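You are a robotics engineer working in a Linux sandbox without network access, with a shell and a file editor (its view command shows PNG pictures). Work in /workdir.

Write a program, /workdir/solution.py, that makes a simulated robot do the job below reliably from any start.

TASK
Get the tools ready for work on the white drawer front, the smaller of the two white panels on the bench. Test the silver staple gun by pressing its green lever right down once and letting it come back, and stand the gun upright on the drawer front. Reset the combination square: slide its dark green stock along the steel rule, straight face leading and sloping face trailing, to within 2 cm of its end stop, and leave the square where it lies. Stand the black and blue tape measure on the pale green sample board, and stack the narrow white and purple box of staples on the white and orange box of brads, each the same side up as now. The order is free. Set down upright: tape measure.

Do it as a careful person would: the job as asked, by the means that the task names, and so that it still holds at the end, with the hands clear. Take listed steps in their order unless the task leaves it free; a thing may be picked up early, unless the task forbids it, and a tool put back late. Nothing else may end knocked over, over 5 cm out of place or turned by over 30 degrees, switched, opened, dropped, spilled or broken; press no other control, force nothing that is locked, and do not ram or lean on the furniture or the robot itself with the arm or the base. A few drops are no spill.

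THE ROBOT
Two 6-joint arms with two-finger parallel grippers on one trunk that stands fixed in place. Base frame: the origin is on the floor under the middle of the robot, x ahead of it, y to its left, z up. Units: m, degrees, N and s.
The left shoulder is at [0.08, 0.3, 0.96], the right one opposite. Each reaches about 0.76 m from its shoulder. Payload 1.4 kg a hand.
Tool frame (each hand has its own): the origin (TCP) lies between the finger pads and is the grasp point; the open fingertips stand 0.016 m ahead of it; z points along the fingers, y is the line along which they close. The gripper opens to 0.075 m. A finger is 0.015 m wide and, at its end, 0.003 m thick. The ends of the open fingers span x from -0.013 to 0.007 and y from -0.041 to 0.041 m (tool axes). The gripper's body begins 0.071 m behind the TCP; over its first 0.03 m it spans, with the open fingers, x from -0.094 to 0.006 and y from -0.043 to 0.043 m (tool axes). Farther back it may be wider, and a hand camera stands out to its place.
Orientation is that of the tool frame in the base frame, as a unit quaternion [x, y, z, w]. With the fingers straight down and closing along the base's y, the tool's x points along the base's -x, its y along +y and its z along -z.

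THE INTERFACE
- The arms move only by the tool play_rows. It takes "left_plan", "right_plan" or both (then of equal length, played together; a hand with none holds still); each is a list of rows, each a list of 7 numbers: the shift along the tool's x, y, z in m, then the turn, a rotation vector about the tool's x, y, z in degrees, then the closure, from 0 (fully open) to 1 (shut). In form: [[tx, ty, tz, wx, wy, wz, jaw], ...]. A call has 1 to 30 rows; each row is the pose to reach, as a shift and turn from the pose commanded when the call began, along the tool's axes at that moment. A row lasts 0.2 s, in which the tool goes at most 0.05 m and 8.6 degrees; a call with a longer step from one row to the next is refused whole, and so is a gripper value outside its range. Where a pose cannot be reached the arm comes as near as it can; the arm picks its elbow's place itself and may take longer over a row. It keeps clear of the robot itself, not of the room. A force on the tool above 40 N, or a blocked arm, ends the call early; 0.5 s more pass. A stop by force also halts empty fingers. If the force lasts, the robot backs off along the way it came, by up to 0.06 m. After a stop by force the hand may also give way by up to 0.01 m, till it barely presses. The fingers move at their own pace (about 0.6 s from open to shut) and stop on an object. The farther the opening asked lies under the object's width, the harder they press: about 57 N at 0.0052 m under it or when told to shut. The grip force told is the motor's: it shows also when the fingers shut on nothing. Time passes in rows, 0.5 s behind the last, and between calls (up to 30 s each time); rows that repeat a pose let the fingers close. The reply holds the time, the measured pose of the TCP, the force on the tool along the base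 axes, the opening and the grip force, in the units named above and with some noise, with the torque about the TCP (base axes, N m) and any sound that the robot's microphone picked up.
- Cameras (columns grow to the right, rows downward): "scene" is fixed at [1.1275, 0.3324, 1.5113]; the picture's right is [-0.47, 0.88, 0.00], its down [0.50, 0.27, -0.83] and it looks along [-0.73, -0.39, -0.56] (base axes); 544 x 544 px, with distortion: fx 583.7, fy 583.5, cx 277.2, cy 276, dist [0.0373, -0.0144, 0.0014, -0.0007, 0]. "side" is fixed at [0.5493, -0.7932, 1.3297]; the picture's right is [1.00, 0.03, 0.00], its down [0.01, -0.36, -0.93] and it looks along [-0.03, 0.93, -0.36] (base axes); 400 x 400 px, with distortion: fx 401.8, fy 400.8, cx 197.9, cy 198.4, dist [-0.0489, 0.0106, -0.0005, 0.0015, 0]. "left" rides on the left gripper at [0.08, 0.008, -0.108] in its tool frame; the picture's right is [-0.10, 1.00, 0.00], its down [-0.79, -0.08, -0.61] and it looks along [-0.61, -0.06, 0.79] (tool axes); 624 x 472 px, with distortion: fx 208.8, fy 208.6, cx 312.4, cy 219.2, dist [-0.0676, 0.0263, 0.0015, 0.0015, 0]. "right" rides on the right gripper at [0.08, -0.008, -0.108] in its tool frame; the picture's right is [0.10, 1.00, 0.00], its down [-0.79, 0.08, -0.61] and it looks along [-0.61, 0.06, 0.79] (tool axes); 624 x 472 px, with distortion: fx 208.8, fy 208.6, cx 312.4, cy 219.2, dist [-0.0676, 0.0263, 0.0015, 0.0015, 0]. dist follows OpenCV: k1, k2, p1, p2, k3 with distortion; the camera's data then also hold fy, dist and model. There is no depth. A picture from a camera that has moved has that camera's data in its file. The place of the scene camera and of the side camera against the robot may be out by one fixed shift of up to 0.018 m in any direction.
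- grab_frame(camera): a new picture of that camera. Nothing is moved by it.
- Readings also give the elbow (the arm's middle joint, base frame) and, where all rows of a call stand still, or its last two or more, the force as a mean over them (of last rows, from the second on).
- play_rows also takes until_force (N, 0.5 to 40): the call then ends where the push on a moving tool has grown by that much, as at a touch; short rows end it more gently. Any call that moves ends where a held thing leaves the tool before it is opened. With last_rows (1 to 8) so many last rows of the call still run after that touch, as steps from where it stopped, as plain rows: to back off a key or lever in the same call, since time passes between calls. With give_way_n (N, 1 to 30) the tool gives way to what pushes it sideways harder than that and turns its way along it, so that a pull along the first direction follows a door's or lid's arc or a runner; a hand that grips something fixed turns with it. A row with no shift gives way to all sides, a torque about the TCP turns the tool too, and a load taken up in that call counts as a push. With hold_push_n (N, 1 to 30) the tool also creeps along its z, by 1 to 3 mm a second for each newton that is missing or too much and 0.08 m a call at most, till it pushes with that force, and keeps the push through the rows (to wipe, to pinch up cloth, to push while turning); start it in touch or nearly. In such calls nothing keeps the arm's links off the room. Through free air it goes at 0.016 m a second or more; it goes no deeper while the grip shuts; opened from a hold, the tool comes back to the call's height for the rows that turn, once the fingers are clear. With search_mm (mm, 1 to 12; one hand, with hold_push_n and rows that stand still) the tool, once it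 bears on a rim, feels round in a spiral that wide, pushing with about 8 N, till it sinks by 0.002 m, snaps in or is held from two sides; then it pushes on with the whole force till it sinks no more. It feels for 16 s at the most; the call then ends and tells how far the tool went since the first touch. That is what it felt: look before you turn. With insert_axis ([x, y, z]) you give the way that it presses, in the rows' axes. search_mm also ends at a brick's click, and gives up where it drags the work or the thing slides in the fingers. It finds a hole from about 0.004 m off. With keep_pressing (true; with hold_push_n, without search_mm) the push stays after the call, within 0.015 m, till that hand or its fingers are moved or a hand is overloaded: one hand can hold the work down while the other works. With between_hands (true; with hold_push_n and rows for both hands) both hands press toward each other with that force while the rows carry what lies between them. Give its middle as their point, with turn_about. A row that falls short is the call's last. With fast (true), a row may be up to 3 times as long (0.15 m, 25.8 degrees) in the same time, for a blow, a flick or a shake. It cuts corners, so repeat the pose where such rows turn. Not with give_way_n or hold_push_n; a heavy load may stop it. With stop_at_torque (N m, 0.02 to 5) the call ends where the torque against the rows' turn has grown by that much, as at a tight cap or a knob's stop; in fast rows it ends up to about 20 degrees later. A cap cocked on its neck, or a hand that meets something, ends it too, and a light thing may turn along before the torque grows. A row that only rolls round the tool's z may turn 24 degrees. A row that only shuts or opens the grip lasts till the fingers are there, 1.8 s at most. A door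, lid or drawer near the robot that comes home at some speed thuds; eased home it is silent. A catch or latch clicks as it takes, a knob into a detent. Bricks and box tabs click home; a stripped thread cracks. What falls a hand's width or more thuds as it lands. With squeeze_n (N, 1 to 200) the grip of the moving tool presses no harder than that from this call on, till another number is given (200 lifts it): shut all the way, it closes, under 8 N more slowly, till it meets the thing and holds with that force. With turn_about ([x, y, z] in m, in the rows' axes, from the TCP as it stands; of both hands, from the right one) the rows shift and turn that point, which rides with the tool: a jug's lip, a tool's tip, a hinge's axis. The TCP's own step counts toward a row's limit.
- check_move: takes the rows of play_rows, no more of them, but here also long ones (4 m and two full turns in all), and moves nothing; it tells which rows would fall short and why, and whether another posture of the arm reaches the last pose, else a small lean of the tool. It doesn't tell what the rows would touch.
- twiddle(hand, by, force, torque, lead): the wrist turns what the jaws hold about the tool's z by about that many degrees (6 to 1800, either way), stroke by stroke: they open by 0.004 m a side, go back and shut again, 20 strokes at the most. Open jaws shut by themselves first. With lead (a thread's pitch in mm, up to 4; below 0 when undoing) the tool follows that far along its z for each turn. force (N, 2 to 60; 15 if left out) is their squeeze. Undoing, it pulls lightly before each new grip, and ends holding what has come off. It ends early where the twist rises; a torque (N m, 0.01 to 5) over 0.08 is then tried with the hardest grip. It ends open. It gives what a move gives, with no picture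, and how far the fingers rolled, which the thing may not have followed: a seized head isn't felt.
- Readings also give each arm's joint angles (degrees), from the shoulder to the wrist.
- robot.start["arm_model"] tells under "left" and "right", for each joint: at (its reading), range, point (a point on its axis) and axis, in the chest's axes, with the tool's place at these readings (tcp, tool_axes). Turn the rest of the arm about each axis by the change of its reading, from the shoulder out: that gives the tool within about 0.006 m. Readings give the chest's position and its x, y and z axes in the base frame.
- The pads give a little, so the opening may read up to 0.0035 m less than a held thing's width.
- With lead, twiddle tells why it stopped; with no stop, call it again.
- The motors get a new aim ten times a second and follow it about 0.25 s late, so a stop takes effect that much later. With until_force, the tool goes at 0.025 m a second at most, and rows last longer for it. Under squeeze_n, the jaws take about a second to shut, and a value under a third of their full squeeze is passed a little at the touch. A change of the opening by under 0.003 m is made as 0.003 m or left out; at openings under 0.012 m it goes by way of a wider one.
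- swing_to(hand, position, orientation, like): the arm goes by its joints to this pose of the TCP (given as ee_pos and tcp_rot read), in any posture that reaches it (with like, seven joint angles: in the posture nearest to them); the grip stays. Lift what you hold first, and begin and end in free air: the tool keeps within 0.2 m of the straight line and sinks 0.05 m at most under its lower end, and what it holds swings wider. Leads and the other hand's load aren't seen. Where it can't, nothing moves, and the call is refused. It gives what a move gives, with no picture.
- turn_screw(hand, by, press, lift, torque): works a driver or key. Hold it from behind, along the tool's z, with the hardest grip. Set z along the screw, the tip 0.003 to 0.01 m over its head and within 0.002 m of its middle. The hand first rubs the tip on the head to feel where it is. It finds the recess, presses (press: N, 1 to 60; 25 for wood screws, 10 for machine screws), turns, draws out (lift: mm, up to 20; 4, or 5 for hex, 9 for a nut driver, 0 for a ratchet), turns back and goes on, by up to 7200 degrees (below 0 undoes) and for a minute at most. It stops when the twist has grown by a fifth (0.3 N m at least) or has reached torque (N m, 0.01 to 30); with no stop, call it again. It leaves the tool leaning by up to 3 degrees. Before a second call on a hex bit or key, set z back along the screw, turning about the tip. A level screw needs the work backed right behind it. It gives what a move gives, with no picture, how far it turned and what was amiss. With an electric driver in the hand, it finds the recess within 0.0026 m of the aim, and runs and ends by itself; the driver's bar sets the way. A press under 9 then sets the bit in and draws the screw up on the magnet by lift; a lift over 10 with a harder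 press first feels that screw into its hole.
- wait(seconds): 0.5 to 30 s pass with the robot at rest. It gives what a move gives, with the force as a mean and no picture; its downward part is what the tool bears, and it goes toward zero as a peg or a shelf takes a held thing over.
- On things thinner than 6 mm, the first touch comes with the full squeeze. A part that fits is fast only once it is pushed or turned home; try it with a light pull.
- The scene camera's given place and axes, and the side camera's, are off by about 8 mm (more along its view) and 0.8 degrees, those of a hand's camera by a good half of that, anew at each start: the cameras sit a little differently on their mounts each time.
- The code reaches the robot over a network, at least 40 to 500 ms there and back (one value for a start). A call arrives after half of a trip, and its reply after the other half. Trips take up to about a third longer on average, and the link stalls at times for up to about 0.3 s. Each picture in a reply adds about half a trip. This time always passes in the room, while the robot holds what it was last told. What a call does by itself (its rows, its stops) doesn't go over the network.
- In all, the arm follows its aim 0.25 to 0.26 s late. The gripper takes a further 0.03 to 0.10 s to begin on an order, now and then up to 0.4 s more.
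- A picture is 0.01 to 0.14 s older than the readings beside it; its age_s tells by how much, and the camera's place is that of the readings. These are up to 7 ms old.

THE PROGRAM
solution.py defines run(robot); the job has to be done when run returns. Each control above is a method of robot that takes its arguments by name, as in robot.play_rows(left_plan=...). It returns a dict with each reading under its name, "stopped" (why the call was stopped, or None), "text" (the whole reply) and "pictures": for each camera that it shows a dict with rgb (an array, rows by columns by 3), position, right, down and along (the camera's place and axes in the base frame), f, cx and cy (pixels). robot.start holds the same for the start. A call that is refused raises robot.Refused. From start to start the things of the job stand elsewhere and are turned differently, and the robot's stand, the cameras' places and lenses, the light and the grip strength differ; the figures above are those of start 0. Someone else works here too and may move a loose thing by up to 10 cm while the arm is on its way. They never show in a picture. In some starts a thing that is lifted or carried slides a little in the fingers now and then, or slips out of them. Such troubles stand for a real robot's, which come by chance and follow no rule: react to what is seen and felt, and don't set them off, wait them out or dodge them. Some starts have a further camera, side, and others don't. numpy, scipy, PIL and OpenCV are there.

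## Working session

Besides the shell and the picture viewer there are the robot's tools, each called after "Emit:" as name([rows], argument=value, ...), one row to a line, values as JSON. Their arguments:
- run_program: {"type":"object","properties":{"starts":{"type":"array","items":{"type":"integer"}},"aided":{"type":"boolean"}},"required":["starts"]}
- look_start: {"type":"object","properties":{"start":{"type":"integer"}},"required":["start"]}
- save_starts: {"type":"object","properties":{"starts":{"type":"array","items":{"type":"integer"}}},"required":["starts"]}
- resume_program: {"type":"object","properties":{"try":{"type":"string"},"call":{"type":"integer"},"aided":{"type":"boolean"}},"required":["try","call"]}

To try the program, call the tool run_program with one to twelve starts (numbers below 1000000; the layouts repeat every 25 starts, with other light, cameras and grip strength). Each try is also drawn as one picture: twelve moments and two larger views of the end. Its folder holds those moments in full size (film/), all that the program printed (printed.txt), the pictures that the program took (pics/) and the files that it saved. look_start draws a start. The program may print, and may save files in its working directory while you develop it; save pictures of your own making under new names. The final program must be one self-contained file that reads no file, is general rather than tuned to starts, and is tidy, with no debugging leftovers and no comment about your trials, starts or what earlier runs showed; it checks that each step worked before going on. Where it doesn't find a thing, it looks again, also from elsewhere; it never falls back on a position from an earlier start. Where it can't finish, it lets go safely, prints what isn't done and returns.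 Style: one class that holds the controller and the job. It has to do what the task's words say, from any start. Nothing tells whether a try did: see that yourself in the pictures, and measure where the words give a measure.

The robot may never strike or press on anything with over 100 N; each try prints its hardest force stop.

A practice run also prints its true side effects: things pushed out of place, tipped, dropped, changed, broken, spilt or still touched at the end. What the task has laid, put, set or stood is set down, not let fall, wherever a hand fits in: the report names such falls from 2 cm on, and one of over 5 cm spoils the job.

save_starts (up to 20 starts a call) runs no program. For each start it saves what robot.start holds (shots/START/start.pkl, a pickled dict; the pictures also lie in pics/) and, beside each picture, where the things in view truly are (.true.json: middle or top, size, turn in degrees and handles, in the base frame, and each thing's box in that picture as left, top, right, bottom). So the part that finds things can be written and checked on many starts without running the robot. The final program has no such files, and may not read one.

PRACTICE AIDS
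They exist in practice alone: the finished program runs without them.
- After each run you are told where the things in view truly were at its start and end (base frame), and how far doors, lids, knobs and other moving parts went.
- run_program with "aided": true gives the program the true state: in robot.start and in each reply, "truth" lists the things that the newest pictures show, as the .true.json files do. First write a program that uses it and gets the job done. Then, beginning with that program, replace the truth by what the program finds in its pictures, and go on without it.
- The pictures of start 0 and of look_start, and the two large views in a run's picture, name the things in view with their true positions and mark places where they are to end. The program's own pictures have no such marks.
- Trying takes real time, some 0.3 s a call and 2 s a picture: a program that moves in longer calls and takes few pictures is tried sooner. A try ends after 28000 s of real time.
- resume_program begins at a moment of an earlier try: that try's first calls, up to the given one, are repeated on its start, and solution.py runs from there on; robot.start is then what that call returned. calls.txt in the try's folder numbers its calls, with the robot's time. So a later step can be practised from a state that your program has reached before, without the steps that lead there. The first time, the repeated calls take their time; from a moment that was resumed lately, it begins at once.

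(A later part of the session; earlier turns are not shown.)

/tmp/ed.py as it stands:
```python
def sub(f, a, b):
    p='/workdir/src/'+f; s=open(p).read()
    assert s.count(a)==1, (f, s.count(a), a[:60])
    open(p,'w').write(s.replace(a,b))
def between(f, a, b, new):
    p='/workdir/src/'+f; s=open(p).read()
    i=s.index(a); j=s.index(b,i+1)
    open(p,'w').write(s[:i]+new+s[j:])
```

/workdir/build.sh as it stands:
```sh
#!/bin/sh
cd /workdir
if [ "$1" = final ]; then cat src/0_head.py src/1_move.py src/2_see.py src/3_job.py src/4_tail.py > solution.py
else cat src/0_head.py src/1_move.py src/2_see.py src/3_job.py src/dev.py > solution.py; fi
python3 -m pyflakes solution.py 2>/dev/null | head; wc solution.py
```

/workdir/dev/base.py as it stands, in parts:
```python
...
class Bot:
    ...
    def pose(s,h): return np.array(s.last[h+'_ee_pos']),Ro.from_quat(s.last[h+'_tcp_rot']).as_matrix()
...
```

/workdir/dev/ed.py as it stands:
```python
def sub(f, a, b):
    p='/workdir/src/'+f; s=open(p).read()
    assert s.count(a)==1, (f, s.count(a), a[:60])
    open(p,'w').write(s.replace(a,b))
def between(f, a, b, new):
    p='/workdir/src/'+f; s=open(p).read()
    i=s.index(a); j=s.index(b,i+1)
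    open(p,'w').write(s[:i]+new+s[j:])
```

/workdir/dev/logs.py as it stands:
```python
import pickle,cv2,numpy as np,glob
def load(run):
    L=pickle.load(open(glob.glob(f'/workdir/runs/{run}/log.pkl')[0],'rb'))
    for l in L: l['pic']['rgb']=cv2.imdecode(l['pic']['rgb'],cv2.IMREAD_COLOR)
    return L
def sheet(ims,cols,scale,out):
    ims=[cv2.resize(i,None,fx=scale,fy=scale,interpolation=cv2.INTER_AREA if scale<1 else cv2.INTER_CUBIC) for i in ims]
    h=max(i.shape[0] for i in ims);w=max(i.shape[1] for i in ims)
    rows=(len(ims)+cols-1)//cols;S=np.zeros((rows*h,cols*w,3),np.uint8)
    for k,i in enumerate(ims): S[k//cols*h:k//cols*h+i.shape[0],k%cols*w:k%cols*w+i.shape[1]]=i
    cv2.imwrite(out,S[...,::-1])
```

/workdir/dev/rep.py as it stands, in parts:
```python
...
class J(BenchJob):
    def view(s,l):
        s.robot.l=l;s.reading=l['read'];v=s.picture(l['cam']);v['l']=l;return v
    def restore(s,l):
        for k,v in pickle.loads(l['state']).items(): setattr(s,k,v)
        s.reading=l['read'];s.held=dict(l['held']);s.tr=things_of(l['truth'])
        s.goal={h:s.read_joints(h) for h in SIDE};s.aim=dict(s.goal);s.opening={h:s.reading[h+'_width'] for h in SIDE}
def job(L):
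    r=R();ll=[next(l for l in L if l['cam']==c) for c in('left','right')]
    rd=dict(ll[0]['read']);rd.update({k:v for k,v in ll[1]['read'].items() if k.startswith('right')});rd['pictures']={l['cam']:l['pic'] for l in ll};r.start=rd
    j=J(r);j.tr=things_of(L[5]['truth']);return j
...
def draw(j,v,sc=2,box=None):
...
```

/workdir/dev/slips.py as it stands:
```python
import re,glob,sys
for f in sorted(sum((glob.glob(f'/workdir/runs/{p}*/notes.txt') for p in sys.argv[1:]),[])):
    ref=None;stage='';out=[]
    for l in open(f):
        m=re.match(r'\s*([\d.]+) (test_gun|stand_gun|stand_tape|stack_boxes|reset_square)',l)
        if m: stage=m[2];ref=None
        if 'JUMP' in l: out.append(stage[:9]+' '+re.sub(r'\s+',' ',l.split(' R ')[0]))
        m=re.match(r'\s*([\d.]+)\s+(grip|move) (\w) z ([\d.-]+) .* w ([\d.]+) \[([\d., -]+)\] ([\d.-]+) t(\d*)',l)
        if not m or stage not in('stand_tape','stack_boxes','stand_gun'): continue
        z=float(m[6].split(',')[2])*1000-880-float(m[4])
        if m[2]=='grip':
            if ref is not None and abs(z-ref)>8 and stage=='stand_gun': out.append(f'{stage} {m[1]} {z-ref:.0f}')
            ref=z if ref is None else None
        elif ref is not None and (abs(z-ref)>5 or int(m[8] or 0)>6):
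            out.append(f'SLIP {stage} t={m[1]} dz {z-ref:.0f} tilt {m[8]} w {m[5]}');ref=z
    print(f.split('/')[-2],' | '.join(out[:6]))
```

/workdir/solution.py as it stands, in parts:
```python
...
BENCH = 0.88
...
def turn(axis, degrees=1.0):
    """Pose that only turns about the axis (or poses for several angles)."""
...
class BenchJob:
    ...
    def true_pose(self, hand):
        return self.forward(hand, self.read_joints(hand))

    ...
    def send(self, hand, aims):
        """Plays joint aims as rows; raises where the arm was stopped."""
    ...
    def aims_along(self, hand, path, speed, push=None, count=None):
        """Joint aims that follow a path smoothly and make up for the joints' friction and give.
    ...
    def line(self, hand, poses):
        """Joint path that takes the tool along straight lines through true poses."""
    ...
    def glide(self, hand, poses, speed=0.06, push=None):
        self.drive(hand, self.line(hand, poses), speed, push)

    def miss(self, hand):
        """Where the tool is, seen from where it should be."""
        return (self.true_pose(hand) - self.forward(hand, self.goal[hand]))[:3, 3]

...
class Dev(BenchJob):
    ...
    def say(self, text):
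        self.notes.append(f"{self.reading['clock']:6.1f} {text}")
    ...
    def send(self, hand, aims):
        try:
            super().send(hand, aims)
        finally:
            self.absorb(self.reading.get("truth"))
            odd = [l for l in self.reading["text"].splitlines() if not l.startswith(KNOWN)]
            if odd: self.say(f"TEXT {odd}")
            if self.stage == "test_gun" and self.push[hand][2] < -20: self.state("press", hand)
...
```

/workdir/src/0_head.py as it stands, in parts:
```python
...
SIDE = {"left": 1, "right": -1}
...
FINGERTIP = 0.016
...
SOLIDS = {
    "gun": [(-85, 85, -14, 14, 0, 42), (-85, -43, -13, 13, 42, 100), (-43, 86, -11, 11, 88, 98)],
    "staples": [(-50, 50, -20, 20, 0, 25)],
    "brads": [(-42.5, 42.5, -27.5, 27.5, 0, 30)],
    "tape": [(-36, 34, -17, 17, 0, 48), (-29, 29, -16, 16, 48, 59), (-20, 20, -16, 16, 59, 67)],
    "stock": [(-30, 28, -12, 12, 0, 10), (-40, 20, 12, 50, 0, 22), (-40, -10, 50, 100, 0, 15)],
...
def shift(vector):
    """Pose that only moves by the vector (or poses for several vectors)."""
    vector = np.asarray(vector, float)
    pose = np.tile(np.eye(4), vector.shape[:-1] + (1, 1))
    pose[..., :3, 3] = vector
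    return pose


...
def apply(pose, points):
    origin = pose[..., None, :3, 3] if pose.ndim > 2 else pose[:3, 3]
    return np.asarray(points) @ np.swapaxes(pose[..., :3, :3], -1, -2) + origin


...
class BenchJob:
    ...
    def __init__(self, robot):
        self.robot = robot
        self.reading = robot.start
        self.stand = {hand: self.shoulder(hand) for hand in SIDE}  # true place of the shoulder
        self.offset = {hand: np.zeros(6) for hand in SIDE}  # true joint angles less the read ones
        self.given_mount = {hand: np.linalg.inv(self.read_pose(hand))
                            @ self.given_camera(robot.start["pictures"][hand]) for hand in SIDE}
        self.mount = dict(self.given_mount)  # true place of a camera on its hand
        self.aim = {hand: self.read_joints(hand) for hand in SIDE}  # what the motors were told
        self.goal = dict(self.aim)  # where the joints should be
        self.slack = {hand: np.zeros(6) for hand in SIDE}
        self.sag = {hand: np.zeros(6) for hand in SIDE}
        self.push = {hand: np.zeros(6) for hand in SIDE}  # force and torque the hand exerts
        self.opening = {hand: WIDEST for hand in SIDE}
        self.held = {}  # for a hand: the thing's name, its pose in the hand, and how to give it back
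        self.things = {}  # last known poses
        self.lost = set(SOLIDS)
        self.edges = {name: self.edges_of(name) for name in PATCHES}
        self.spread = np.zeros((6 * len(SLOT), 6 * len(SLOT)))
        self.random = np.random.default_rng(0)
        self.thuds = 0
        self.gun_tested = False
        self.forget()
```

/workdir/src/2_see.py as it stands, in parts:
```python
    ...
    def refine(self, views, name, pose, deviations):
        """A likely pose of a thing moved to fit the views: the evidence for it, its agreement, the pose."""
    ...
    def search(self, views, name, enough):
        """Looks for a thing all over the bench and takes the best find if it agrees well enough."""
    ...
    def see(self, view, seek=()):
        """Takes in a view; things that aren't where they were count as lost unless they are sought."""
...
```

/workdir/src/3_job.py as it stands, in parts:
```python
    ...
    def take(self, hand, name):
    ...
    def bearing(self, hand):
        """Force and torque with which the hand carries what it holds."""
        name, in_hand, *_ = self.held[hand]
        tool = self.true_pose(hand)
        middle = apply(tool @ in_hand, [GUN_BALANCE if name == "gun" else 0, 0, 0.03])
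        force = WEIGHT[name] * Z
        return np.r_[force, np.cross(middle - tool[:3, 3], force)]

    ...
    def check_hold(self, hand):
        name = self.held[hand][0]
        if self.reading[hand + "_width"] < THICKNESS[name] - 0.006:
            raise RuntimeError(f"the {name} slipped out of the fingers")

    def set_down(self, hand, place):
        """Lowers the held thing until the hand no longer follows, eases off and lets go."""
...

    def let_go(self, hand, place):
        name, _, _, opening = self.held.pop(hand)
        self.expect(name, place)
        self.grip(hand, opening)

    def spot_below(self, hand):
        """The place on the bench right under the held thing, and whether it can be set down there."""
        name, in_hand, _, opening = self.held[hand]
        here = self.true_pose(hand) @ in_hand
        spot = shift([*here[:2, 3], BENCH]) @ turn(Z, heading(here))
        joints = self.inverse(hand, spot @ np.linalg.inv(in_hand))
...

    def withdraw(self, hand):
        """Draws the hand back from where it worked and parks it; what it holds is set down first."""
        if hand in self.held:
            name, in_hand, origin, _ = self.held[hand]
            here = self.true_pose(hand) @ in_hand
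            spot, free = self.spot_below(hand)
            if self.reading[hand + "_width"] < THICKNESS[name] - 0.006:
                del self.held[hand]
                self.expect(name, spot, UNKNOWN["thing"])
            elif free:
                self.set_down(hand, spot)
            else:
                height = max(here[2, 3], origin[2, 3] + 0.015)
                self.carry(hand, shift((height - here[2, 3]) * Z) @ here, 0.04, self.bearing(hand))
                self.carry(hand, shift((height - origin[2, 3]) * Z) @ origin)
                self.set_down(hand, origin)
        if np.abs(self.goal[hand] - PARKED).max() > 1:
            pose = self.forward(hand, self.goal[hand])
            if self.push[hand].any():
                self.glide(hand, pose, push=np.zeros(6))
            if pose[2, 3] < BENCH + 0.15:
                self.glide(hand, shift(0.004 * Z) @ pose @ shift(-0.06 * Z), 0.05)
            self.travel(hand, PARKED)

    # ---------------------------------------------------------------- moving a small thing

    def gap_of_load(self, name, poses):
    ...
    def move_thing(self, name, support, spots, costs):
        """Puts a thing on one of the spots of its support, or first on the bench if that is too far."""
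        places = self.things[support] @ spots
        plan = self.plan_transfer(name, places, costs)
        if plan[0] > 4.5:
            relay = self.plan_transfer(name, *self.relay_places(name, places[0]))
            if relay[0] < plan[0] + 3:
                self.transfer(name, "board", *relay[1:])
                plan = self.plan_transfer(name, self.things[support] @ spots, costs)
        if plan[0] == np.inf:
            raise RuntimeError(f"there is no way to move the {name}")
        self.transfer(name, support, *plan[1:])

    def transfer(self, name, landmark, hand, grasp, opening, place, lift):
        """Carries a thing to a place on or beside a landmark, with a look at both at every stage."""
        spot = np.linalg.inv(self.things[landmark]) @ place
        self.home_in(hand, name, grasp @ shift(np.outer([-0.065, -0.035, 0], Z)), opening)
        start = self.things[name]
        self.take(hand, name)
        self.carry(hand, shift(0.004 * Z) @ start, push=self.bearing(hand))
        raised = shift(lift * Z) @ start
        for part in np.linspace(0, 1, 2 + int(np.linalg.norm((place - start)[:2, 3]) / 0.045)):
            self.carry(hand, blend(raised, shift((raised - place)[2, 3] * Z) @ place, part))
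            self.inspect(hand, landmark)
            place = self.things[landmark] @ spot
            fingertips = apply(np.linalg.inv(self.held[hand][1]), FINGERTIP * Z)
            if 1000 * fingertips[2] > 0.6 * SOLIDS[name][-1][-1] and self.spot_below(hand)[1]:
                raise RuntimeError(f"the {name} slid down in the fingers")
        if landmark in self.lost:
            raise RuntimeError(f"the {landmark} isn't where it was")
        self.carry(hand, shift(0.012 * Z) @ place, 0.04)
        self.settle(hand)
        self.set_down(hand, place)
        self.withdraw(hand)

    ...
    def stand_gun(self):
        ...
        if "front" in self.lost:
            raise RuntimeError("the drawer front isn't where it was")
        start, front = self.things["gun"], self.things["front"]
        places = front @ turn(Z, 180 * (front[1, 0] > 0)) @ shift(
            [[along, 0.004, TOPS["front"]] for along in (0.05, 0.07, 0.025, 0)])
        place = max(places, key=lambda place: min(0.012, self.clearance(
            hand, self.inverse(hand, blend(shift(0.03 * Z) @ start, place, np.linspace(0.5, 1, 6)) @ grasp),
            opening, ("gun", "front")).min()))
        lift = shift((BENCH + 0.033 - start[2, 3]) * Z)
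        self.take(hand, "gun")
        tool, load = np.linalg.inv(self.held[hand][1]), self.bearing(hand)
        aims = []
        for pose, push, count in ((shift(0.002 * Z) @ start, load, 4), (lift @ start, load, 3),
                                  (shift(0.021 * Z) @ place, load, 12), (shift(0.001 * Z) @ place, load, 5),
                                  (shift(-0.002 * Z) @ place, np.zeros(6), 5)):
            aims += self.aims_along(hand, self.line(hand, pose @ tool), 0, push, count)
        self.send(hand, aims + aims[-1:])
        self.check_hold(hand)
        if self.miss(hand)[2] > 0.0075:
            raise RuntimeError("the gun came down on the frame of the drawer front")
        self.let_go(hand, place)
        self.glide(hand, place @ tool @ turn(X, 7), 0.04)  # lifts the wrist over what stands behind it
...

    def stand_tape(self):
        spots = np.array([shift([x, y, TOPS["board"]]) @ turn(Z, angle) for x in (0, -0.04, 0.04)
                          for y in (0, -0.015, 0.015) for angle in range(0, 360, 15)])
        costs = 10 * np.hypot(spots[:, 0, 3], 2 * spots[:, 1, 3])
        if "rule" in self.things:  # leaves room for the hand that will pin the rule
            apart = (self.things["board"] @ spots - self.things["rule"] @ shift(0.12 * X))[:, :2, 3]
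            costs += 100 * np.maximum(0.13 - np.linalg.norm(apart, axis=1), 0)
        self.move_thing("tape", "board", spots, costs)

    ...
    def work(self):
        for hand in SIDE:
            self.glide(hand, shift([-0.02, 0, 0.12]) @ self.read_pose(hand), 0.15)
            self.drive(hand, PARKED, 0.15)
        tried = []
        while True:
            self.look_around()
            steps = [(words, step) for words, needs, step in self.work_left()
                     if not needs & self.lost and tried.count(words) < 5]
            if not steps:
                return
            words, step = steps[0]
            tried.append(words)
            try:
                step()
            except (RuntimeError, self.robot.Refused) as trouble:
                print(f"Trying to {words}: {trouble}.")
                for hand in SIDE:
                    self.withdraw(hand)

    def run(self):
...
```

```bash
cd /workdir && for d in runs/029_* runs/025_* runs/023_*; do echo "$d $(grep 'survey#' $d/notes.txt | tail -2 | grep -o 'bra [01]\.[0-9][0-9]\|sta [01]\.[0-9][0-9]\|tap [01]\.[0-9][0-9]' | tr '\n' ' ')"; done; grep -A1 "search brads" runs/029_start140/notes.txt | cut -c1-260; head -5 runs/029_start140/calls.txt | cut -c1-200
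```

```text
runs/029_start121 bra 0.80 tap 0.80 sta 0.82 bra 0.84 tap 0.80 sta 0.84 
runs/029_start122 bra 0.75 tap 0.83 sta 0.93 bra 0.78 tap 0.82 sta 0.94 
runs/029_start123 bra 0.82 tap 0.85 sta 0.87 bra 0.81 tap 0.86 sta 0.85 
runs/029_start124 bra 0.76 tap 0.82 sta 0.93 bra 0.76 tap 0.81 sta 0.92 
runs/029_start125 bra 0.64 tap 0.84 sta 0.88 bra 0.65 tap 0.87 sta 0.89 
runs/029_start127 bra 0.88 tap 0.82 sta 0.93 bra 0.87 tap 0.86 sta 0.93 
runs/029_start131 bra 0.75 tap 0.86 sta 0.91 bra 0.84 tap 0.85 sta 0.92 
runs/029_start134 bra 0.84 tap 0.83 sta 0.92 bra 0.83 tap 0.87 sta 0.91 
runs/029_start139 bra 0.76 tap 0.86 sta 0.89 bra 0.76 tap 0.86 sta 0.89 
runs/029_start140 bra 0.90 tap 0.81 sta 0.90 bra 0.91 tap 0.82 sta 0.92 
runs/029_start141 bra 0.69 tap 0.84 sta 0.90 bra 0.64 tap 0.85 sta 0.91 
runs/029_start143 bra 0.66 tap 0.88 sta 0.85 bra 0.75 tap 0.88 sta 0.85 
runs/025_start100 bra 0.71 tap 0.87 sta 0.84 bra 0.75 tap 0.87 sta 0.85 
runs/025_start101 bra 0.77 tap 0.84 sta 0.84 bra 0.76 tap 0.85 sta 0.85 
runs/025_start102 bra 0.91 tap 0.88 sta 0.92 bra 0.89 tap 0.87 sta 0.92 
runs/025_start106 bra 0.96 tap 0.77 sta 0.93 bra 0.82 tap 0.81 sta 0.98 
runs/025_start108 bra 0.82 tap 0.81 sta 0.90 bra 0.79 tap 0.82 sta 0.90 
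runs/025_start110 bra 0.87 tap 0.85 sta 0.90 bra 0.85 tap 0.85 sta 0.91 
runs/025_start112 bra 0.73 tap 0.80 sta 0.83 bra 0.72 tap 0.82 sta 0.84 
runs/025_start113 bra 0.89 tap 0.57 sta 0.88 bra 0.90 tap 0.56 sta 0.88 
runs/025_start114 bra 0.80 tap 0.86 sta 0.89 bra 0.77 tap 0.86 sta 0.85 
runs/025_start115 bra 0.89 tap 0.79 sta 0.93 bra 0.89 tap 0.80 sta 0.92 
runs/025_start119 bra 0.95 tap 0.81 sta 0.90 bra 0.93 tap 0.78 sta 0.92 
runs/025_start120 bra 0.80 tap 0.81 sta 0.93 bra 0.78 tap 0.82 sta 0.94 
runs/023_start41 bra 0.74 tap 0.83 sta 0.97 bra 0.74 tap 0.83 sta 0.97 
runs/023_start53 bra 1.00 tap 0.85 sta 0.91 bra 1.00 tap 0.86 sta 0.91 
runs/023_start54 bra 0.91 tap 0.93 sta 0.85 bra 0.82 tap 0.92 sta 0.85 
runs/023_start57 bra 0.75 tap 0.89 sta 0.94 bra 0.71 tap 0.87 sta 0.93 
runs/023_start59 bra 0.83 tap 0.86 sta 0.92 bra 0.85 tap 0.87 sta 0.94 
runs/023_start61 bra 0.71 tap 0.78 sta 0.93 bra 0.78 tap 0.77 sta 0.94 
runs/023_start67 bra 0.68 tap 0.81 sta 0.86 bra 0.73 tap 0.80 sta 0.86 
runs/023_start68 bra 0.84 tap 0.86 sta 0.84 bra 0.87 tap 0.84 sta 0.85 
 347.8   search brads 0.50 True
 347.8 survey#50 (0,) 3s sto 0.87 fro 0.99 bra 0.90 boa 0.97 rul 0.88 gun 0.98 tap 0.81 sta 0.90  gun [2.1 2.7] boa [0.9 3.4] fro [-1.1  4.4] rul [-0.3  3.5] tap [1.8 2.2] sta [-0.4  2.6] bra [0.3 3.7] slide 0.0809
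1 2.1 s play_rows
2 4.2 s play_rows
3 6.6 s play_rows
4 8.6 s play_rows
5 10.9 s play_rows
```

```bash
cd /workdir && python3 dev/slips.py 019 023 025 029 | cut -c1-260 | grep -v "start[0-9]* $"; for d in runs/029_*; do sed -n '/ stand_gun$/,/survey/p' $d/notes.txt | grep "grip" | tail -1 | cut -c1-170; done
```

```text
019_start29 stand_gun  126.1 JUMP tape measure [-142. -108. -897.] yaw 129.0 tilt 90
019_start32 SLIP stack_boxes t=257.3 dz 0 tilt 7 w 0.0409 | SLIP stack_boxes t=272.5 dz 0 tilt 7 w 0.0409 | SLIP stack_boxes t=274.0 dz 0 tilt 7 w 0.0409
019_start41 SLIP stand_tape t=177.4 dz -37 tilt 0 w 0.0313 | stack_box  233.2 JUMP combination square [ 3. 14. 0.] yaw 0.0 tilt 0 | stack_box  239.6 JUMP combination square [-3. 8. 0.] yaw 0.0 tilt 0 | stack_box  267.0 JUMP brad box [ -6. -69. 0.] yaw -1.0 til
023_start57 SLIP stack_boxes t=224.7 dz -1 tilt 8 w 0.0403
023_start67 stack_box  219.1 JUMP staple box [-27. -43. 0.] yaw 2.0 tilt 0
023_start68 SLIP stack_boxes t=238.0 dz -7 tilt 0 w 0.0396
025_start100 reset_squ  305.1 JUMP combination square [ 2. 10. 0.] yaw -1.0 tilt 0 | reset_squ  307.3 JUMP combination square [ 0. 29. 0.] yaw -1.0 tilt 0 | reset_squ  309.4 JUMP combination square [ 0. 31. 0.] yaw 0.0 tilt 0 | reset_squ  311.2 JUMP combinatio
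025_start102 reset_squ  386.1 JUMP combination square [ 3. 10. 0.] yaw -1.0 tilt 0 | reset_squ  388.7 JUMP combination square [ 1. 26. 0.] yaw 0.0 tilt 0 | reset_squ  391.3 JUMP combination square [ 0. 30. 0.] yaw 0.0 tilt 0 | reset_squ  393.4 JUMP combination
025_start106 stand_gun  182.8 JUMP staple gun [ 77. -11. -35.] yaw 3.0 tilt 90 | stand_gun 182.8 -35 | reset_squ  500.5 JUMP combination square [ 4. 16. 0.] yaw -1.0 tilt 0 | reset_squ  502.9 JUMP combination square [ 0. 18. 0.] yaw 0.0 tilt 0 | reset_squ  505
025_start113 SLIP stand_tape t=156.2 dz -44 tilt 0 w 0.0314 | SLIP stand_tape t=162.6 dz -64 tilt 90 w 0.0
025_start114 reset_squ  315.9 JUMP combination square [1. 8. 0.] yaw 0.0 tilt 0 | reset_squ  318.3 JUMP combination square [ 2. 24. 0.] yaw -1.0 tilt 0 | reset_squ  320.7 JUMP combination square [-4. 32. 0.] yaw 0.0 tilt 0 | reset_squ  322.5 JUMP combination s
025_start115 reset_squ  350.8 JUMP combination square [ 0. 30. 0.] yaw 0.0 tilt 0 | reset_squ  353.8 JUMP combination square [ 1. 30. 0.] yaw -1.0 tilt 0 | reset_squ  355.9 JUMP combination square [ 1. 24. 0.] yaw 0.0 tilt 0
029_start122 SLIP stand_tape t=163.9 dz -36 tilt 0 w 0.0316
 138.0   grip r z 105.8 F [0. 0. 0.] err [ 0.7 -1.4  3.5] defl [-0.2 -0.9 -0.6  0.6 -0.  -0.1] Fz -0.2 w 0.0359 [0.701, -0.002, 0.941] -90.0 t0 -0.0
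 116.9   grip r z 104.7 F [0. 0. 0.] err [-1.7  2.1  3.7] defl [ 0.3 -1.2 -0.1  0.4 -0.1  0. ] Fz 0.2 w 0.0357 [0.715, -0.031, 0.941] -86.0 t0 -0.0
 124.5   grip r z 106.0 F [0. 0. 0.] err [ 0.1 -1.8  3.5] defl [-0.2 -1.1 -0.3  0.3  0.1 -0.1] Fz 0.6 w 0.036 [0.697, -0.061, 0.941] -92.0 t0 -0.0
 118.9   grip r z 104.8 F [0. 0. 0.] err [ 0.  -1.8  3.1] defl [-0.2 -1.  -0.3  0.4 -0.1  0.2] Fz -0.5 w 0.0357 [0.697, -0.12, 0.941] -91.0 t0 -0.0
 114.5   grip r z 105.0 F [0. 0. 0.] err [-0.2 -0.2  3.3] defl [-0.1 -1.  -0.3  0.5 -0.3  0.4] Fz 0.2 w 0.0358 [0.722, 0.014, 0.941] -86.0 t0 -0.0
 126.2   grip r z 101.5 F [0. 0. 0.] err [-1.5 -0.8 -0.7] defl [-0.  -1.   0.3  0.1 -0.3 -0.2] Fz 2.2 w 0.036 [0.698, -0.069, 0.941] -91.0 t0 -0.0
 114.7   grip r z 104.7 F [0. 0. 0.] err [-0.1 -0.1  2.8] defl [-0.1 -1.1 -0.5  1.2  0.   0.2] Fz 0.4 w 0.0362 [0.698, -0.068, 0.941] -91.0 t0 -0.0
 146.6   grip r z 103.7 F [0. 0. 0.] err [0.4 0.3 1.5] defl [ 0.2 -0.7 -0.7  1.2 -0.2  0.3] Fz 0.9 w 0.0359 [0.716, -0.064, 0.941] -88.0 t0 -0.0
 121.7   grip r z 106.3 F [0. 0. 0.] err [-0.9 -0.2  3.7] defl [-0.  -1.   0.1  0.2 -0.3 -0.3] Fz 2.4 w 0.0357 [0.719, -0.056, 0.941] -83.0 t0 -0.0
 142.3   grip r z 105.3 F [0. 0. 0.] err [-1.   1.2  3.3] defl [ 0.2 -1.2 -0.3  0.6 -0.1 -0. ] Fz 0.2 w 0.0359 [0.692, -0.177, 0.941] -90.0 t0 -0.0
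 109.8   grip r z 104.0 F [0. 0. 0.] err [-0.7 -1.3  1.9] defl [-0.1 -1.  -0.   0.  -0.1 -0. ] Fz 1.9 w 0.0363 [0.698, -0.07, 0.941] -91.0 t0 -0.0
 125.5   grip r z 105.1 F [0. 0. 0.] err [ 0.9 -2.2  3.2] defl [-0.3 -1.  -0.5  0.6 -0.   0.1] Fz 0.1 w 0.0358 [0.7, -0.051, 0.941] -90.0 t0 -0.0
```

```bash
cd /workdir/dev && cat > t_slid.py <<'E'
from rep import *
ims=[]
for run,idx in (('029_start122',27),('029_start122',28),('028_start113',9),('029_start141',None),('025_start102',None)):
    L=load(run); j=job(L)
    if idx is None:
        import re
        n=open(f'/workdir/runs/{run}/notes.txt').read(); idx=int(re.search(r'SLID.*\n.*look#(\d+)',n)[1])
    l=L[idx]; j.restore(l); v=j.view(l); j.see(v)
    hand=v['hand']; name=j.held[hand][0]; pose=v['held'].pop(name)
    true=pose[2,3]-(l['truth'][{'tape':'tape measure','staples':'staple box'}[name]]['foot_top_z'][0])
    finds=[j.refine([v],name,shift(-d*Z)@pose,[0.001,0.001,0.003,1,1,1.5]) for d in np.arange(0,SOLIDS[name][-1][-1]/1500,0.007)]
    print(run,idx,name,f'true {1000*true:.0f} |',' '.join(f'{1000*(pose[2,3]-f[2][2,3]):.0f}:{f[0]:.2f}' for f in finds))
    j.things={name:shift(-true*Z)@pose}; j.held={}; j.lost=set()
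    ims.append(draw(j,v,2,(200,60,440,330)))
cv2.imwrite('/workdir/view/a.png',np.vstack([np.hstack(ims[:3]),np.hstack(ims[3:]+[ims[0]*0])])[...,::-1])
E
python3 t_slid.py
```

```text
029_start122 27 tape true 36 | -1:0.52 21:0.71 22:0.79 22:0.80 33:0.79 33:0.84 33:0.81
029_start122 28 tape true 14 | 11:0.66 12:0.65 12:0.69 13:0.58 13:0.66 37:0.42 37:0.45
028_start113 9 tape true 45 | 4:0.34 9:0.58 11:0.58 25:0.60 35:0.47 39:0.63 39:0.61
029_start141 28 tape true -0 | 3:0.63 5:0.79 6:0.77 12:0.38 29:0.18 41:0.14 40:0.16
025_start102 38 tape true 2 | 9:0.67 13:0.59 11:0.68 15:0.65 19:0.50 25:0.40 47:0.29
```

View /workdir/view/a.png

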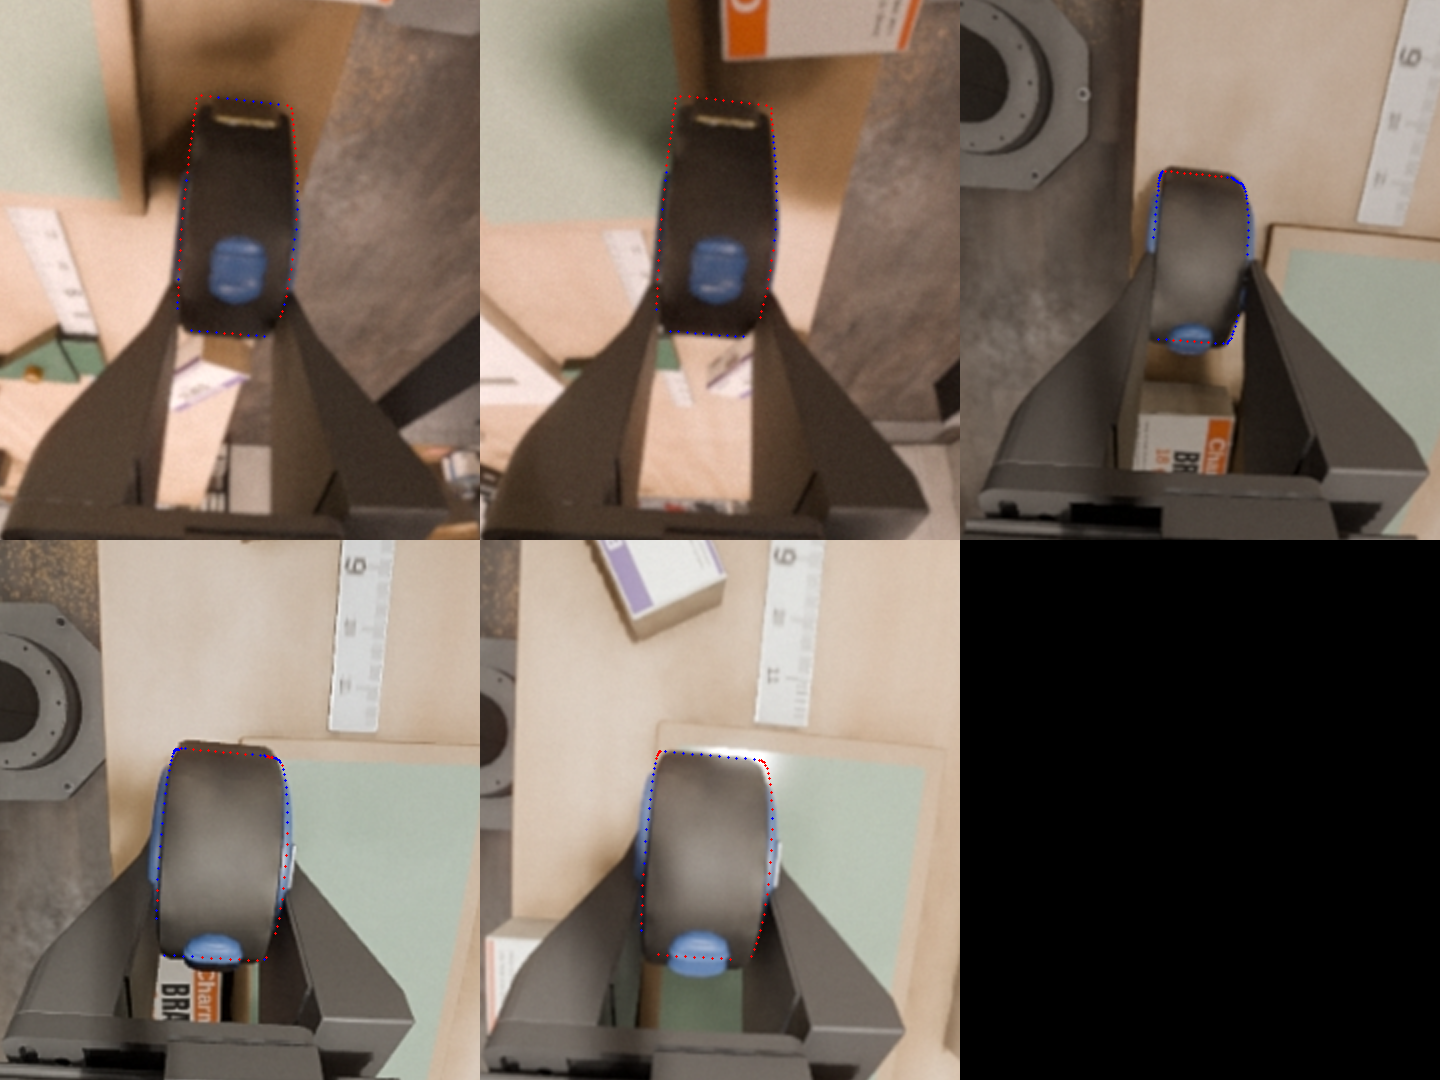

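```bash
cd /workdir/dev && python3 - <<'E'
from ed import *
sub('3_job.py','''        raised = shift(lift * Z) @ start
''','''        raised, gripped = shift(lift * Z) @ start, self.held[hand][1]
''')
sub('3_job.py','''            fingertips = apply(np.linalg.inv(self.held[hand][1]), FINGERTIP * Z)
            if 1000 * fingertips[2] > 0.6 * SOLIDS[name][-1][-1] and self.spot_below(hand)[1]:
''','''            if np.linalg.norm((self.held[hand][1] - gripped)[:3, 3]) > 0.01 and self.spot_below(hand)[1]:
''')
sub('3_job.py','''        if plan[0] > 4.5:
''','''        if plan[0] > 4.5 and "board" not in self.lost:
''')
sub('3_job.py','''    # ---------------------------------------------------------------- moving a small thing
''','''    def recover(self):
        """Frees and parks both hands after a mishap; a load that can't be moved is let go on the spot."""
        for hand in SIDE:
            for _ in range(3):
                with suppress(*self.mishaps):
                    self.withdraw(hand)
                    break
            if hand in self.held:
                with suppress(*self.mishaps):
                    self.let_go(hand, self.spot_below(hand)[0])

    # ---------------------------------------------------------------- moving a small thing
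''')
sub('3_job.py','''            except (RuntimeError, self.robot.Refused) as trouble:
                print(f"Trying to {words}: {trouble}.")
                for hand in SIDE:
                    self.withdraw(hand)
''','''            except self.mishaps as mishap:
                print(f"Trying to {words}: {mishap}.")
                self.recover()
''')
sub('3_job.py','''        except (RuntimeError, self.robot.Refused) as trouble:
            print(f"Giving up: {trouble}.")
''','''        except self.mishaps as mishap:
            print(f"Giving up: {mishap}.")
            self.recover()
''')
sub('0_head.py','''        self.reading = robot.start
''','''        self.mishaps = RuntimeError, robot.Refused
        self.reading = robot.start
''')
E
python3 fake.py 3 9 | tail -12; cd ..; grep -n "stand_gun" runs/029_start125/notes.txt; grep -n " 8[0-9]\.[0-9] s\| 9[0-9]\.[0-9] s" runs/029_start125/calls.txt | head -20;  grep "survey#" runs/029_start125/notes.txt | cut -c1-20
```

```text
   staples brads right cost [2.0] tilt 22 open 0.07 h 0.019 turn 61 lift 0.045
   pin things 18 arms 35 tape [0. 0.]
The tools are ready.
   rows 1083 cpu 1.4
== start 9
   gun at [-0.05  -0.004] 0.046 room 26.2 tilt [-0. -0.]
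   tape board right cost [1.8] tilt 22 open 0.07 h 0.035 turn -14 lift 0.042
   staples board left cost [inf, 12.3] tilt 15 open 0.07 h 0.025 turn -56 lift 0.030
   staples brads right cost [1.3] tilt 15 open 0.07 h 0.020 turn 60 lift 0.045
   pin things 18 arms 22 tape [0. 0.]
The tools are ready.
   rows 1203 cpu 5.0
17:  89.2 stand_gun
47:47 80.2 s play_rows
48:48 82.2 s play_rows
49:49 82.3 s grab_frame
50:50 84.2 s play_rows
51:51 84.3 s grab_frame
52:52 86.0 s play_rows
53:53 86.1 s grab_frame
54:54 89.2 s play_rows
55:55 97.5 s play_rows
56:56 97.6 s grab_frame
  25.2 survey#0 (0,)
  89.2 survey#9 (0,)
 145.6 survey#18 (0,
 208.6 survey#32 (0,
 283.0 survey#48 (0,
 357.0 survey#64 (0,
```

```bash
cd /workdir && sh build.sh && cat >> solution.py <<'E'

_home, _insp, once = Dev.home_in, Dev.inspect, set()
def home_in(self, hand, name, poses, opening):
    _home(self, hand, name, poses, opening)
    if self.stage == "stand_gun" and "gun" not in once:
        once.add("gun"); self.things["front"] = shift(-0.028 * X) @ self.things["front"]; self.say("FORCED front")
Dev.home_in = home_in
_carry = Dev.carry
def carry(self, hand, pose, *a, **k):
    name = self.held[hand][0]
    if name not in once and name != "gun" and np.linalg.norm((pose - self.things["brads" if name == "staples" else "board"])[:2, 3]) < 0.02:
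        _carry(self, hand, pose, *a, **k); once.add(name); raise RuntimeError("forced")
    _carry(self, hand, pose, *a, **k)
Dev.carry = carry
E
```

```text
 1425  9250 78895 solution.py
```

Emit:
resume_program(try="029_start125", call=54, aided=true)

```text
start 125: the program ran to its end; ended at 183 s after 48 calls; force stops 0; side effects: stapler tipped; picture: runs/030_start125/film.png
truly, at the start (base frame, m): staple gun lever middle [0.53, -0.125, 0.985], turned to -0.0 degrees (shut 0.0, open 18.0); staple gun middle [0.53, -0.1, 0.942], turned -90.0 degrees; drawer front middle [0.719, 0.062, 0.889], turned -86.0 degrees; tape measure middle [0.43, -0.04, 0.913], turned -90.0 degrees; painted sample board middle [0.53, -0.135, 0.886], turned -90.0 degrees; square stock middle [0.559, 0.141, 0.888], slid to 0.08 (shut 0.0, open 0.18); staple box middle [0.458, 0.066, 0.892], turned -98.0 degrees; brad box middle [0.43, -0.16, 0.895], turned -90.0 degrees; combination square middle [0.52, 0.13, 0.881], turned -90.0 degrees; lamp lead connector middle [0.675, -0.295, 0.884], turned -90.0 degrees; lamp lead middle [0.68, -0.355, 0.883]; lamp lead splice middle [0.68, -0.43, 0.883], turned -90.0 degrees; cross-head screwdriver middle [0.52, -0.695, 0.895], turned -90.0 degrees; lamp lead middle [0.68, -0.505, 0.883]
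truly, at the end (base frame, m): staple gun lever middle [0.793, -0.027, 0.917], turned to -0.0 degrees (shut 0.0, open 18.0); staple gun middle [0.748, -0.005, 0.912], turned -86.0 degrees; drawer front middle [0.719, 0.062, 0.889], turned -86.0 degrees; tape measure middle [0.43, -0.04, 0.913], turned -90.0 degrees; painted sample board middle [0.53, -0.134, 0.886], turned -90.0 degrees; square stock middle [0.559, 0.141, 0.888], slid to 0.08 (shut 0.0, open 0.18); staple box middle [0.458, 0.066, 0.892], turned -98.0 degrees; brad box middle [0.43, -0.16, 0.895], turned -90.0 degrees; combination square middle [0.52, 0.13, 0.881], turned -90.0 degrees; lamp lead connector middle [0.675, -0.295, 0.884], turned -90.0 degrees; impact driver direction switch middle [0.744, -0.336, 1.122], turned to -24.0 degrees (shut -24.0, open 24.0); lamp lead middle [0.68, -0.355, 0.883]; lamp lead splice middle [0.68, -0.43, 0.883], turned -90.0 degrees
truly, parts that move: staple gun lever turns from 0 (shut) to 18 (open) degrees: -0 at the start, -0 to 18 on the way, -0 at the end; square stock slides from 0 (shut) to 180 (open) mm: 80 at the start, 80 to 80 on the way, 80 at the end; impact driver direction switch turns from -24 (shut) to 24 (open) degrees: -24 at the start, -24 to -24 on the way, -24 at the end; impact driver battery left release key turns from 0 (shut) to 8 (open) degrees: -0 at the start, -0 to -0 on the way, -0 at the end; impact driver trigger slides from 0 (shut) to 8 (open) mm: -0 at the start, -0 to -0 on the way, -0 at the end; fourth hinge screw slides from 0 (shut) to 12 (open) mm: 12 at the start, 12 to 12 on the way, 12 at the end; third hinge screw slides from 0 (shut) to 12 (open) mm: 0 at the start, 0 to 0 on the way, 0 at the end
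Trying to stand the gun on the drawer front: the gun came down on the frame of the drawer front.
Giving up: the right hand finds no free way.
Not done: stand the gun on the drawer front; stand the tape on the sample board; stack the staples on the brads; reset the square.
```

```bash
cd /workdir && sh build.sh; cut -c1-230 runs/030_start125/notes.txt
```

```text
 1425  9250 78895 solution.py
  89.2 HALT resumed
 116.7 survey#0 (0,) 6s gun 0.99 sto 0.92 fro 1.00 sta 0.91 bra 0.95 tap 0.81 boa 0.99 rul 0.86  gun [ 4.7 -1.8] boa [ 3.1 -0.1] fro [ 1.7 -0.6] rul [3.3 0.9] tap [2.9 1.2] sta [2.9 1.1] bra [3.  0.5] slide 0.0803
 116.7 stand_gun
 130.3   look#6 gun step [ 0.8  1.1 -2.3] [-0.3 -0.5 -0. ] at [ -6.4 -55.  107.4] | gun 0.92 fro 1.00 bra 0.93 tap 0.70 
 133.1   look#7 gun step [-1.5 -1.   0.3] [-0.  0. -0.] at [-10.  -32.6  98.8] | gun 0.99 bra 0.92 tap 0.72 
 142.2   look#8 gun step [ 0.1 -1.1 -0.1] [-0.1  0.1  0.5] at [-7.9 16.9 95. ] | gun 0.80 
 150.1 FORCED front
 151.7   grip r z 105.4 F [0. 0. 0.] err [-0.5 -0.1  0.4] defl [ 0.  -0.   0.   0.1 -0.1  0.3] Fz -0.2 w 0.0083 [0.53, -0.096, 0.942] -91.0 t0 -0.0
 158.3 FAILED the gun came down on the frame of the drawer front
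 160.8 HALT stopped in row 7 (right hand): the arm was blocked; the commanded pose is now the measured one
 162.5   move r z 114.3 F [0. 0. 0.] err [ 0.   0.1 -0.2] defl [ 0.  0. -0. -0. -0. -0.] Fz 0.2 w 0.0083 [0.694, -0.004, 0.949] -86.0 t0 -0.0
 165.0 HALT stopped in row 7 (right hand): the arm was blocked; the commanded pose is now the measured one
 166.6   move r z 114.2 F [0. 0. 0.] err [ 0.   0.2 -0.3] defl [ 0.   0.1 -0.  -0.  -0.  -0. ] Fz -0.2 w 0.0083 [0.694, -0.004, 0.949] -86.0 t0 -0.0
 169.1 HALT stopped in row 7 (right hand): the arm was blocked; the commanded pose is now the measured one
 170.7   move r z 113.6 F [0. 0. 0.] err [ 0.1  0.1 -0.7] defl [ 0.   0.1 -0.  -0.1 -0.   0. ] Fz 0.4 w 0.0083 [0.694, -0.004, 0.949] -86.0 t1 -0.0
 172.7 JUMP staple gun [ 54.  -1. -37.] yaw 0.0 tilt 82 R [0.716, 0.004, 0.992] L [0.324, 0.3, 1.105]
 172.7   grip r z 113.9 F [0. 0. 0.] err [-0.2  0.5 -0.4] defl [ 0.   0.1  0.  -0.1  0.  -0.1] Fz 0.2 w 0.0362 [0.748, -0.005, 0.912] -86.0 t82 -0.0
```

View /workdir/runs/030_start125/film.png

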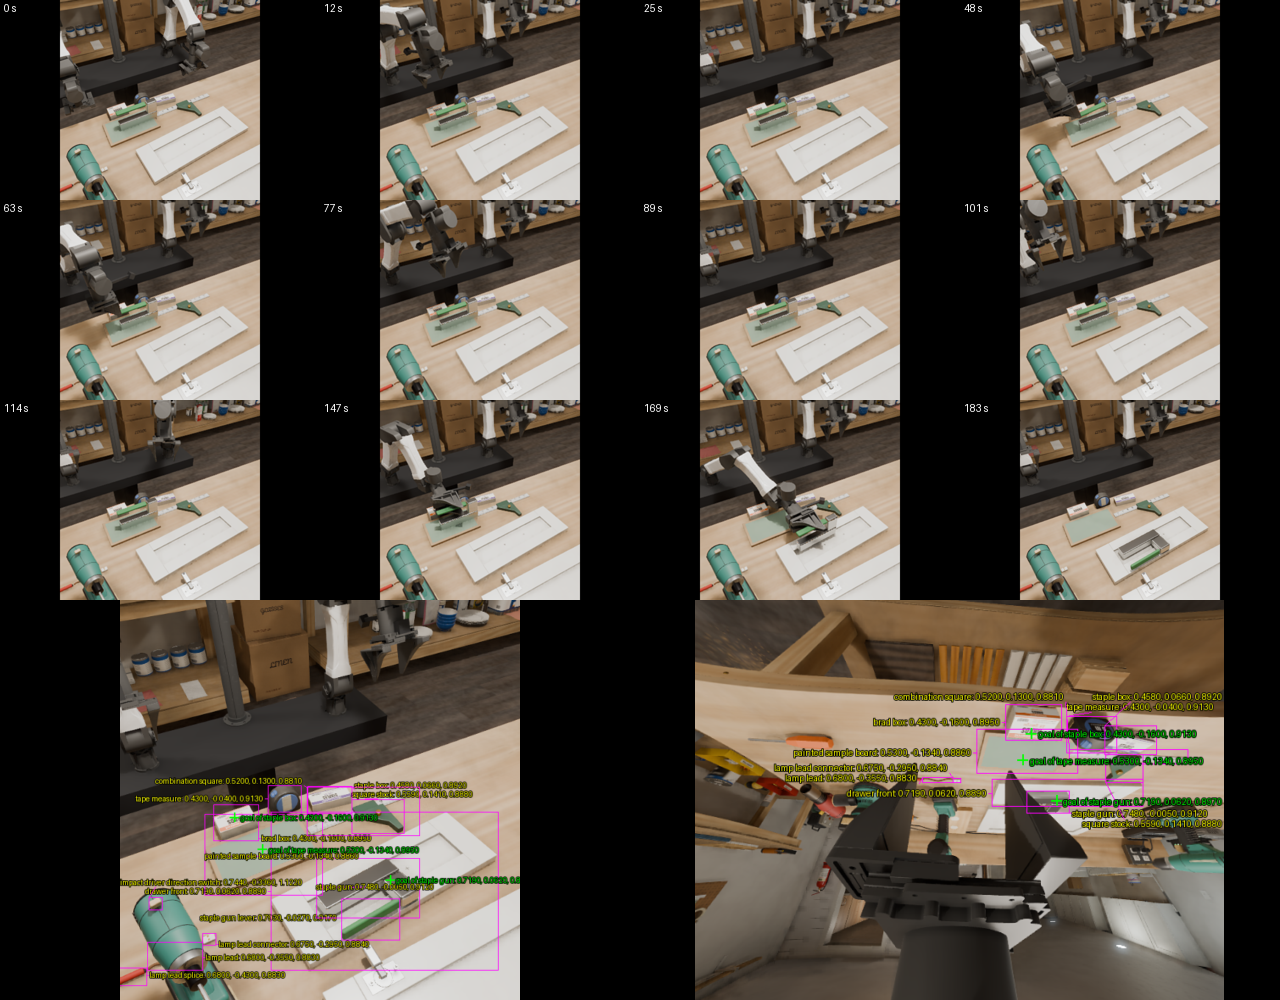

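```bash
cd /workdir/dev && python3 - <<'E'
from ed import *
between('3_job.py','''        lift = shift((BENCH + 0.033 - start[2, 3]) * Z)
        self.take(hand, "gun")''','''    def stand_tape(self):''','''        self.take(hand, "gun")
        self.hoist(hand, place)
        self.withdraw(hand)

''')
sub('3_job.py','''    def let_go(self, hand, place):''','''    def hoist(self, hand, place):
        """Stands the held gun on a place in one move, as an arm at rest under it counts as blocked."""
        in_hand, load = self.held[hand][1], self.bearing(hand)
        start, tool = self.true_pose(hand) @ in_hand, np.linalg.inv(in_hand)
        raised = shift((BENCH + 0.033 - start[2, 3]) * Z) @ start
        aims = []
        for pose, push, count in ((shift(0.002 * Z) @ start, load, 4), (raised, load, 3),
                                  (shift(0.021 * Z) @ place, load, 12), (shift(0.001 * Z) @ place, load, 5),
                                  (shift(-0.002 * Z) @ place, np.zeros(6), 5)):
            aims += self.aims_along(hand, self.line(hand, pose @ tool), 0, push, count)
        self.send(hand, aims + aims[-1:])
        self.check_hold(hand)
        if self.miss(hand)[2] > 0.0075:
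            raise RuntimeError("the gun came down on something too high")
        self.let_go(hand, place)
        self.glide(hand, place @ tool @ turn(X, 7), 0.04)  # lifts the wrist over what stands behind it

    def let_go(self, hand, place):''')
sub('3_job.py','''            elif free:
                self.set_down(hand, spot)
''','''            elif name == "gun":
                self.hoist(hand, origin)
            elif free:
                self.set_down(hand, spot)
''')
between('3_job.py','''            for _ in range(3):
                with suppress(*self.mishaps):''','''    # ---------------------------------------------------------------- moving a small thing''','''            for attempt in range(4):
                with suppress(*self.mishaps):
                    if attempt == 3 and hand in self.held:
                        self.let_go(hand, self.spot_below(hand)[0])
                    self.withdraw(hand)
                    break

''')
E
python3 fake.py 3 | tail -6; cd ..; sh build.sh; cat > dev/force1.py <<'E'

_home, _insp, once = Dev.home_in, Dev.inspect, set()
def home_in(self, hand, name, poses, opening):
    _home(self, hand, name, poses, opening)
    if self.stage == "stand_gun" and "gun" not in once:
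        once.add("gun"); self.things["front"] = shift(-0.028 * X) @ self.things["front"]; self.say("FORCED front")
Dev.home_in = home_in
_carry = Dev.carry
def carry(self, hand, pose, *a, **k):
    name = self.held[hand][0]
    if name not in once and name != "gun" and np.linalg.norm((pose - self.things["brads" if name == "staples" else "board"])[:2, 3]) < 0.02:
        _carry(self, hand, pose, *a, **k); once.add(name); raise RuntimeError("forced")
    _carry(self, hand, pose, *a, **k)
Dev.carry = carry
E
cat dev/force1.py >> solution.py
```

```text
   gun at [0.05  0.004] 0.03 room 26.2 tilt [-0. -0.]
   tape board right cost [1.2] tilt 30 open 0.07 h 0.037 turn -17 lift 0.027
   staples brads right cost [2.0] tilt 22 open 0.07 h 0.019 turn 61 lift 0.045
   pin things 18 arms 35 tape [0. 0.]
The tools are ready.
   rows 1083 cpu 1.3
 1431  9288 79186 solution.py
```

Emit:
resume_program(try="029_start125", call=54, aided=true)

```text
start 125: the program ran to its end; ended at 616 s after 305 calls; force stops 0; side effects: none; picture: runs/031_start125/film.png
truly, at the start (base frame, m): staple gun lever middle [0.53, -0.125, 0.985], turned to -0.0 degrees (shut 0.0, open 18.0); staple gun middle [0.53, -0.1, 0.942], turned -90.0 degrees; drawer front middle [0.719, 0.062, 0.889], turned -86.0 degrees; tape measure middle [0.43, -0.04, 0.913], turned -90.0 degrees; painted sample board middle [0.53, -0.135, 0.886], turned -90.0 degrees; square stock middle [0.559, 0.141, 0.888], slid to 0.08 (shut 0.0, open 0.18); staple box middle [0.458, 0.066, 0.892], turned -98.0 degrees; brad box middle [0.43, -0.16, 0.895], turned -90.0 degrees; combination square middle [0.52, 0.13, 0.881], turned -90.0 degrees; lamp lead connector middle [0.675, -0.295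, 0.884], turned -90.0 degrees; lamp lead middle [0.68, -0.355, 0.883]; lamp lead splice middle [0.68, -0.43, 0.883], turned -90.0 degrees; cross-head screwdriver middle [0.52, -0.695, 0.895], turned -90.0 degrees; lamp lead middle [0.68, -0.505, 0.883]
truly, at the end (base frame, m): staple gun lever middle [0.723, -0.011, 0.984], turned to -0.0 degrees (shut 0.0, open 18.0); staple gun middle [0.721, 0.014, 0.941], turned -86.0 degrees; drawer front middle [0.719, 0.062, 0.889], turned -86.0 degrees; tape measure middle [0.529, -0.135, 0.925], turned -121.0 degrees; painted sample board middle [0.53, -0.134, 0.886], turned -90.0 degrees; square stock middle [0.559, 0.217, 0.888], slid to 0.0052 (shut 0.0, open 0.18); staple box middle [0.43, -0.16, 0.922], turned -90.0 degrees; brad box middle [0.43, -0.16, 0.895], turned -90.0 degrees; combination square middle [0.52, 0.131, 0.881], turned -90.0 degrees; lamp lead connector middle [0.675, -0.295, 0.884], turned -90.0 degrees; impact driver direction switch middle [0.744, -0.336, 1.122], turned to -24.0 degrees (shut -24.0, open 24.0); lamp lead middle [0.68, -0.355, 0.883]; lamp lead splice middle [0.68, -0.43, 0.883], turned -90.0 degrees
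truly, parts that move: staple gun lever turns from 0 (shut) to 18 (open) degrees: -0 at the start, -0 to -0 on the way, -0 at the end; square stock slides from 0 (shut) to 180 (open) mm: 80 at the start, 5.2 to 80.1 on the way, 5.2 at the end; impact driver direction switch turns from -24 (shut) to 24 (open) degrees: -24 at the start, -24 to -24 on the way, -24 at the end; impact driver trigger slides from 0 (shut) to 8 (open) mm: -0 at the start, -0 to -0 on the way, -0 at the end; impact driver battery left release key turns from 0 (shut) to 8 (open) degrees: -0 at the start, -0 to -0 on the way, -0 at the end; fourth hinge screw slides from 0 (shut) to 12 (open) mm: 12 at the start, 12 to 12 on the way, 12 at the end; third hinge screw slides from 0 (shut) to 12 (open) mm: 0 at the start, 0 to 0 on the way, 0 at the end; second hinge screw slides from 0 (shut) to 12 (open) mm: 0 at the start, 0 to 0 on the way, 0 at the end
Trying to stand the gun on the drawer front: the gun came down on something too high.
Trying to stand the tape on the sample board: forced.
Trying to stack the staples on the brads: forced.
The tools are ready.
```

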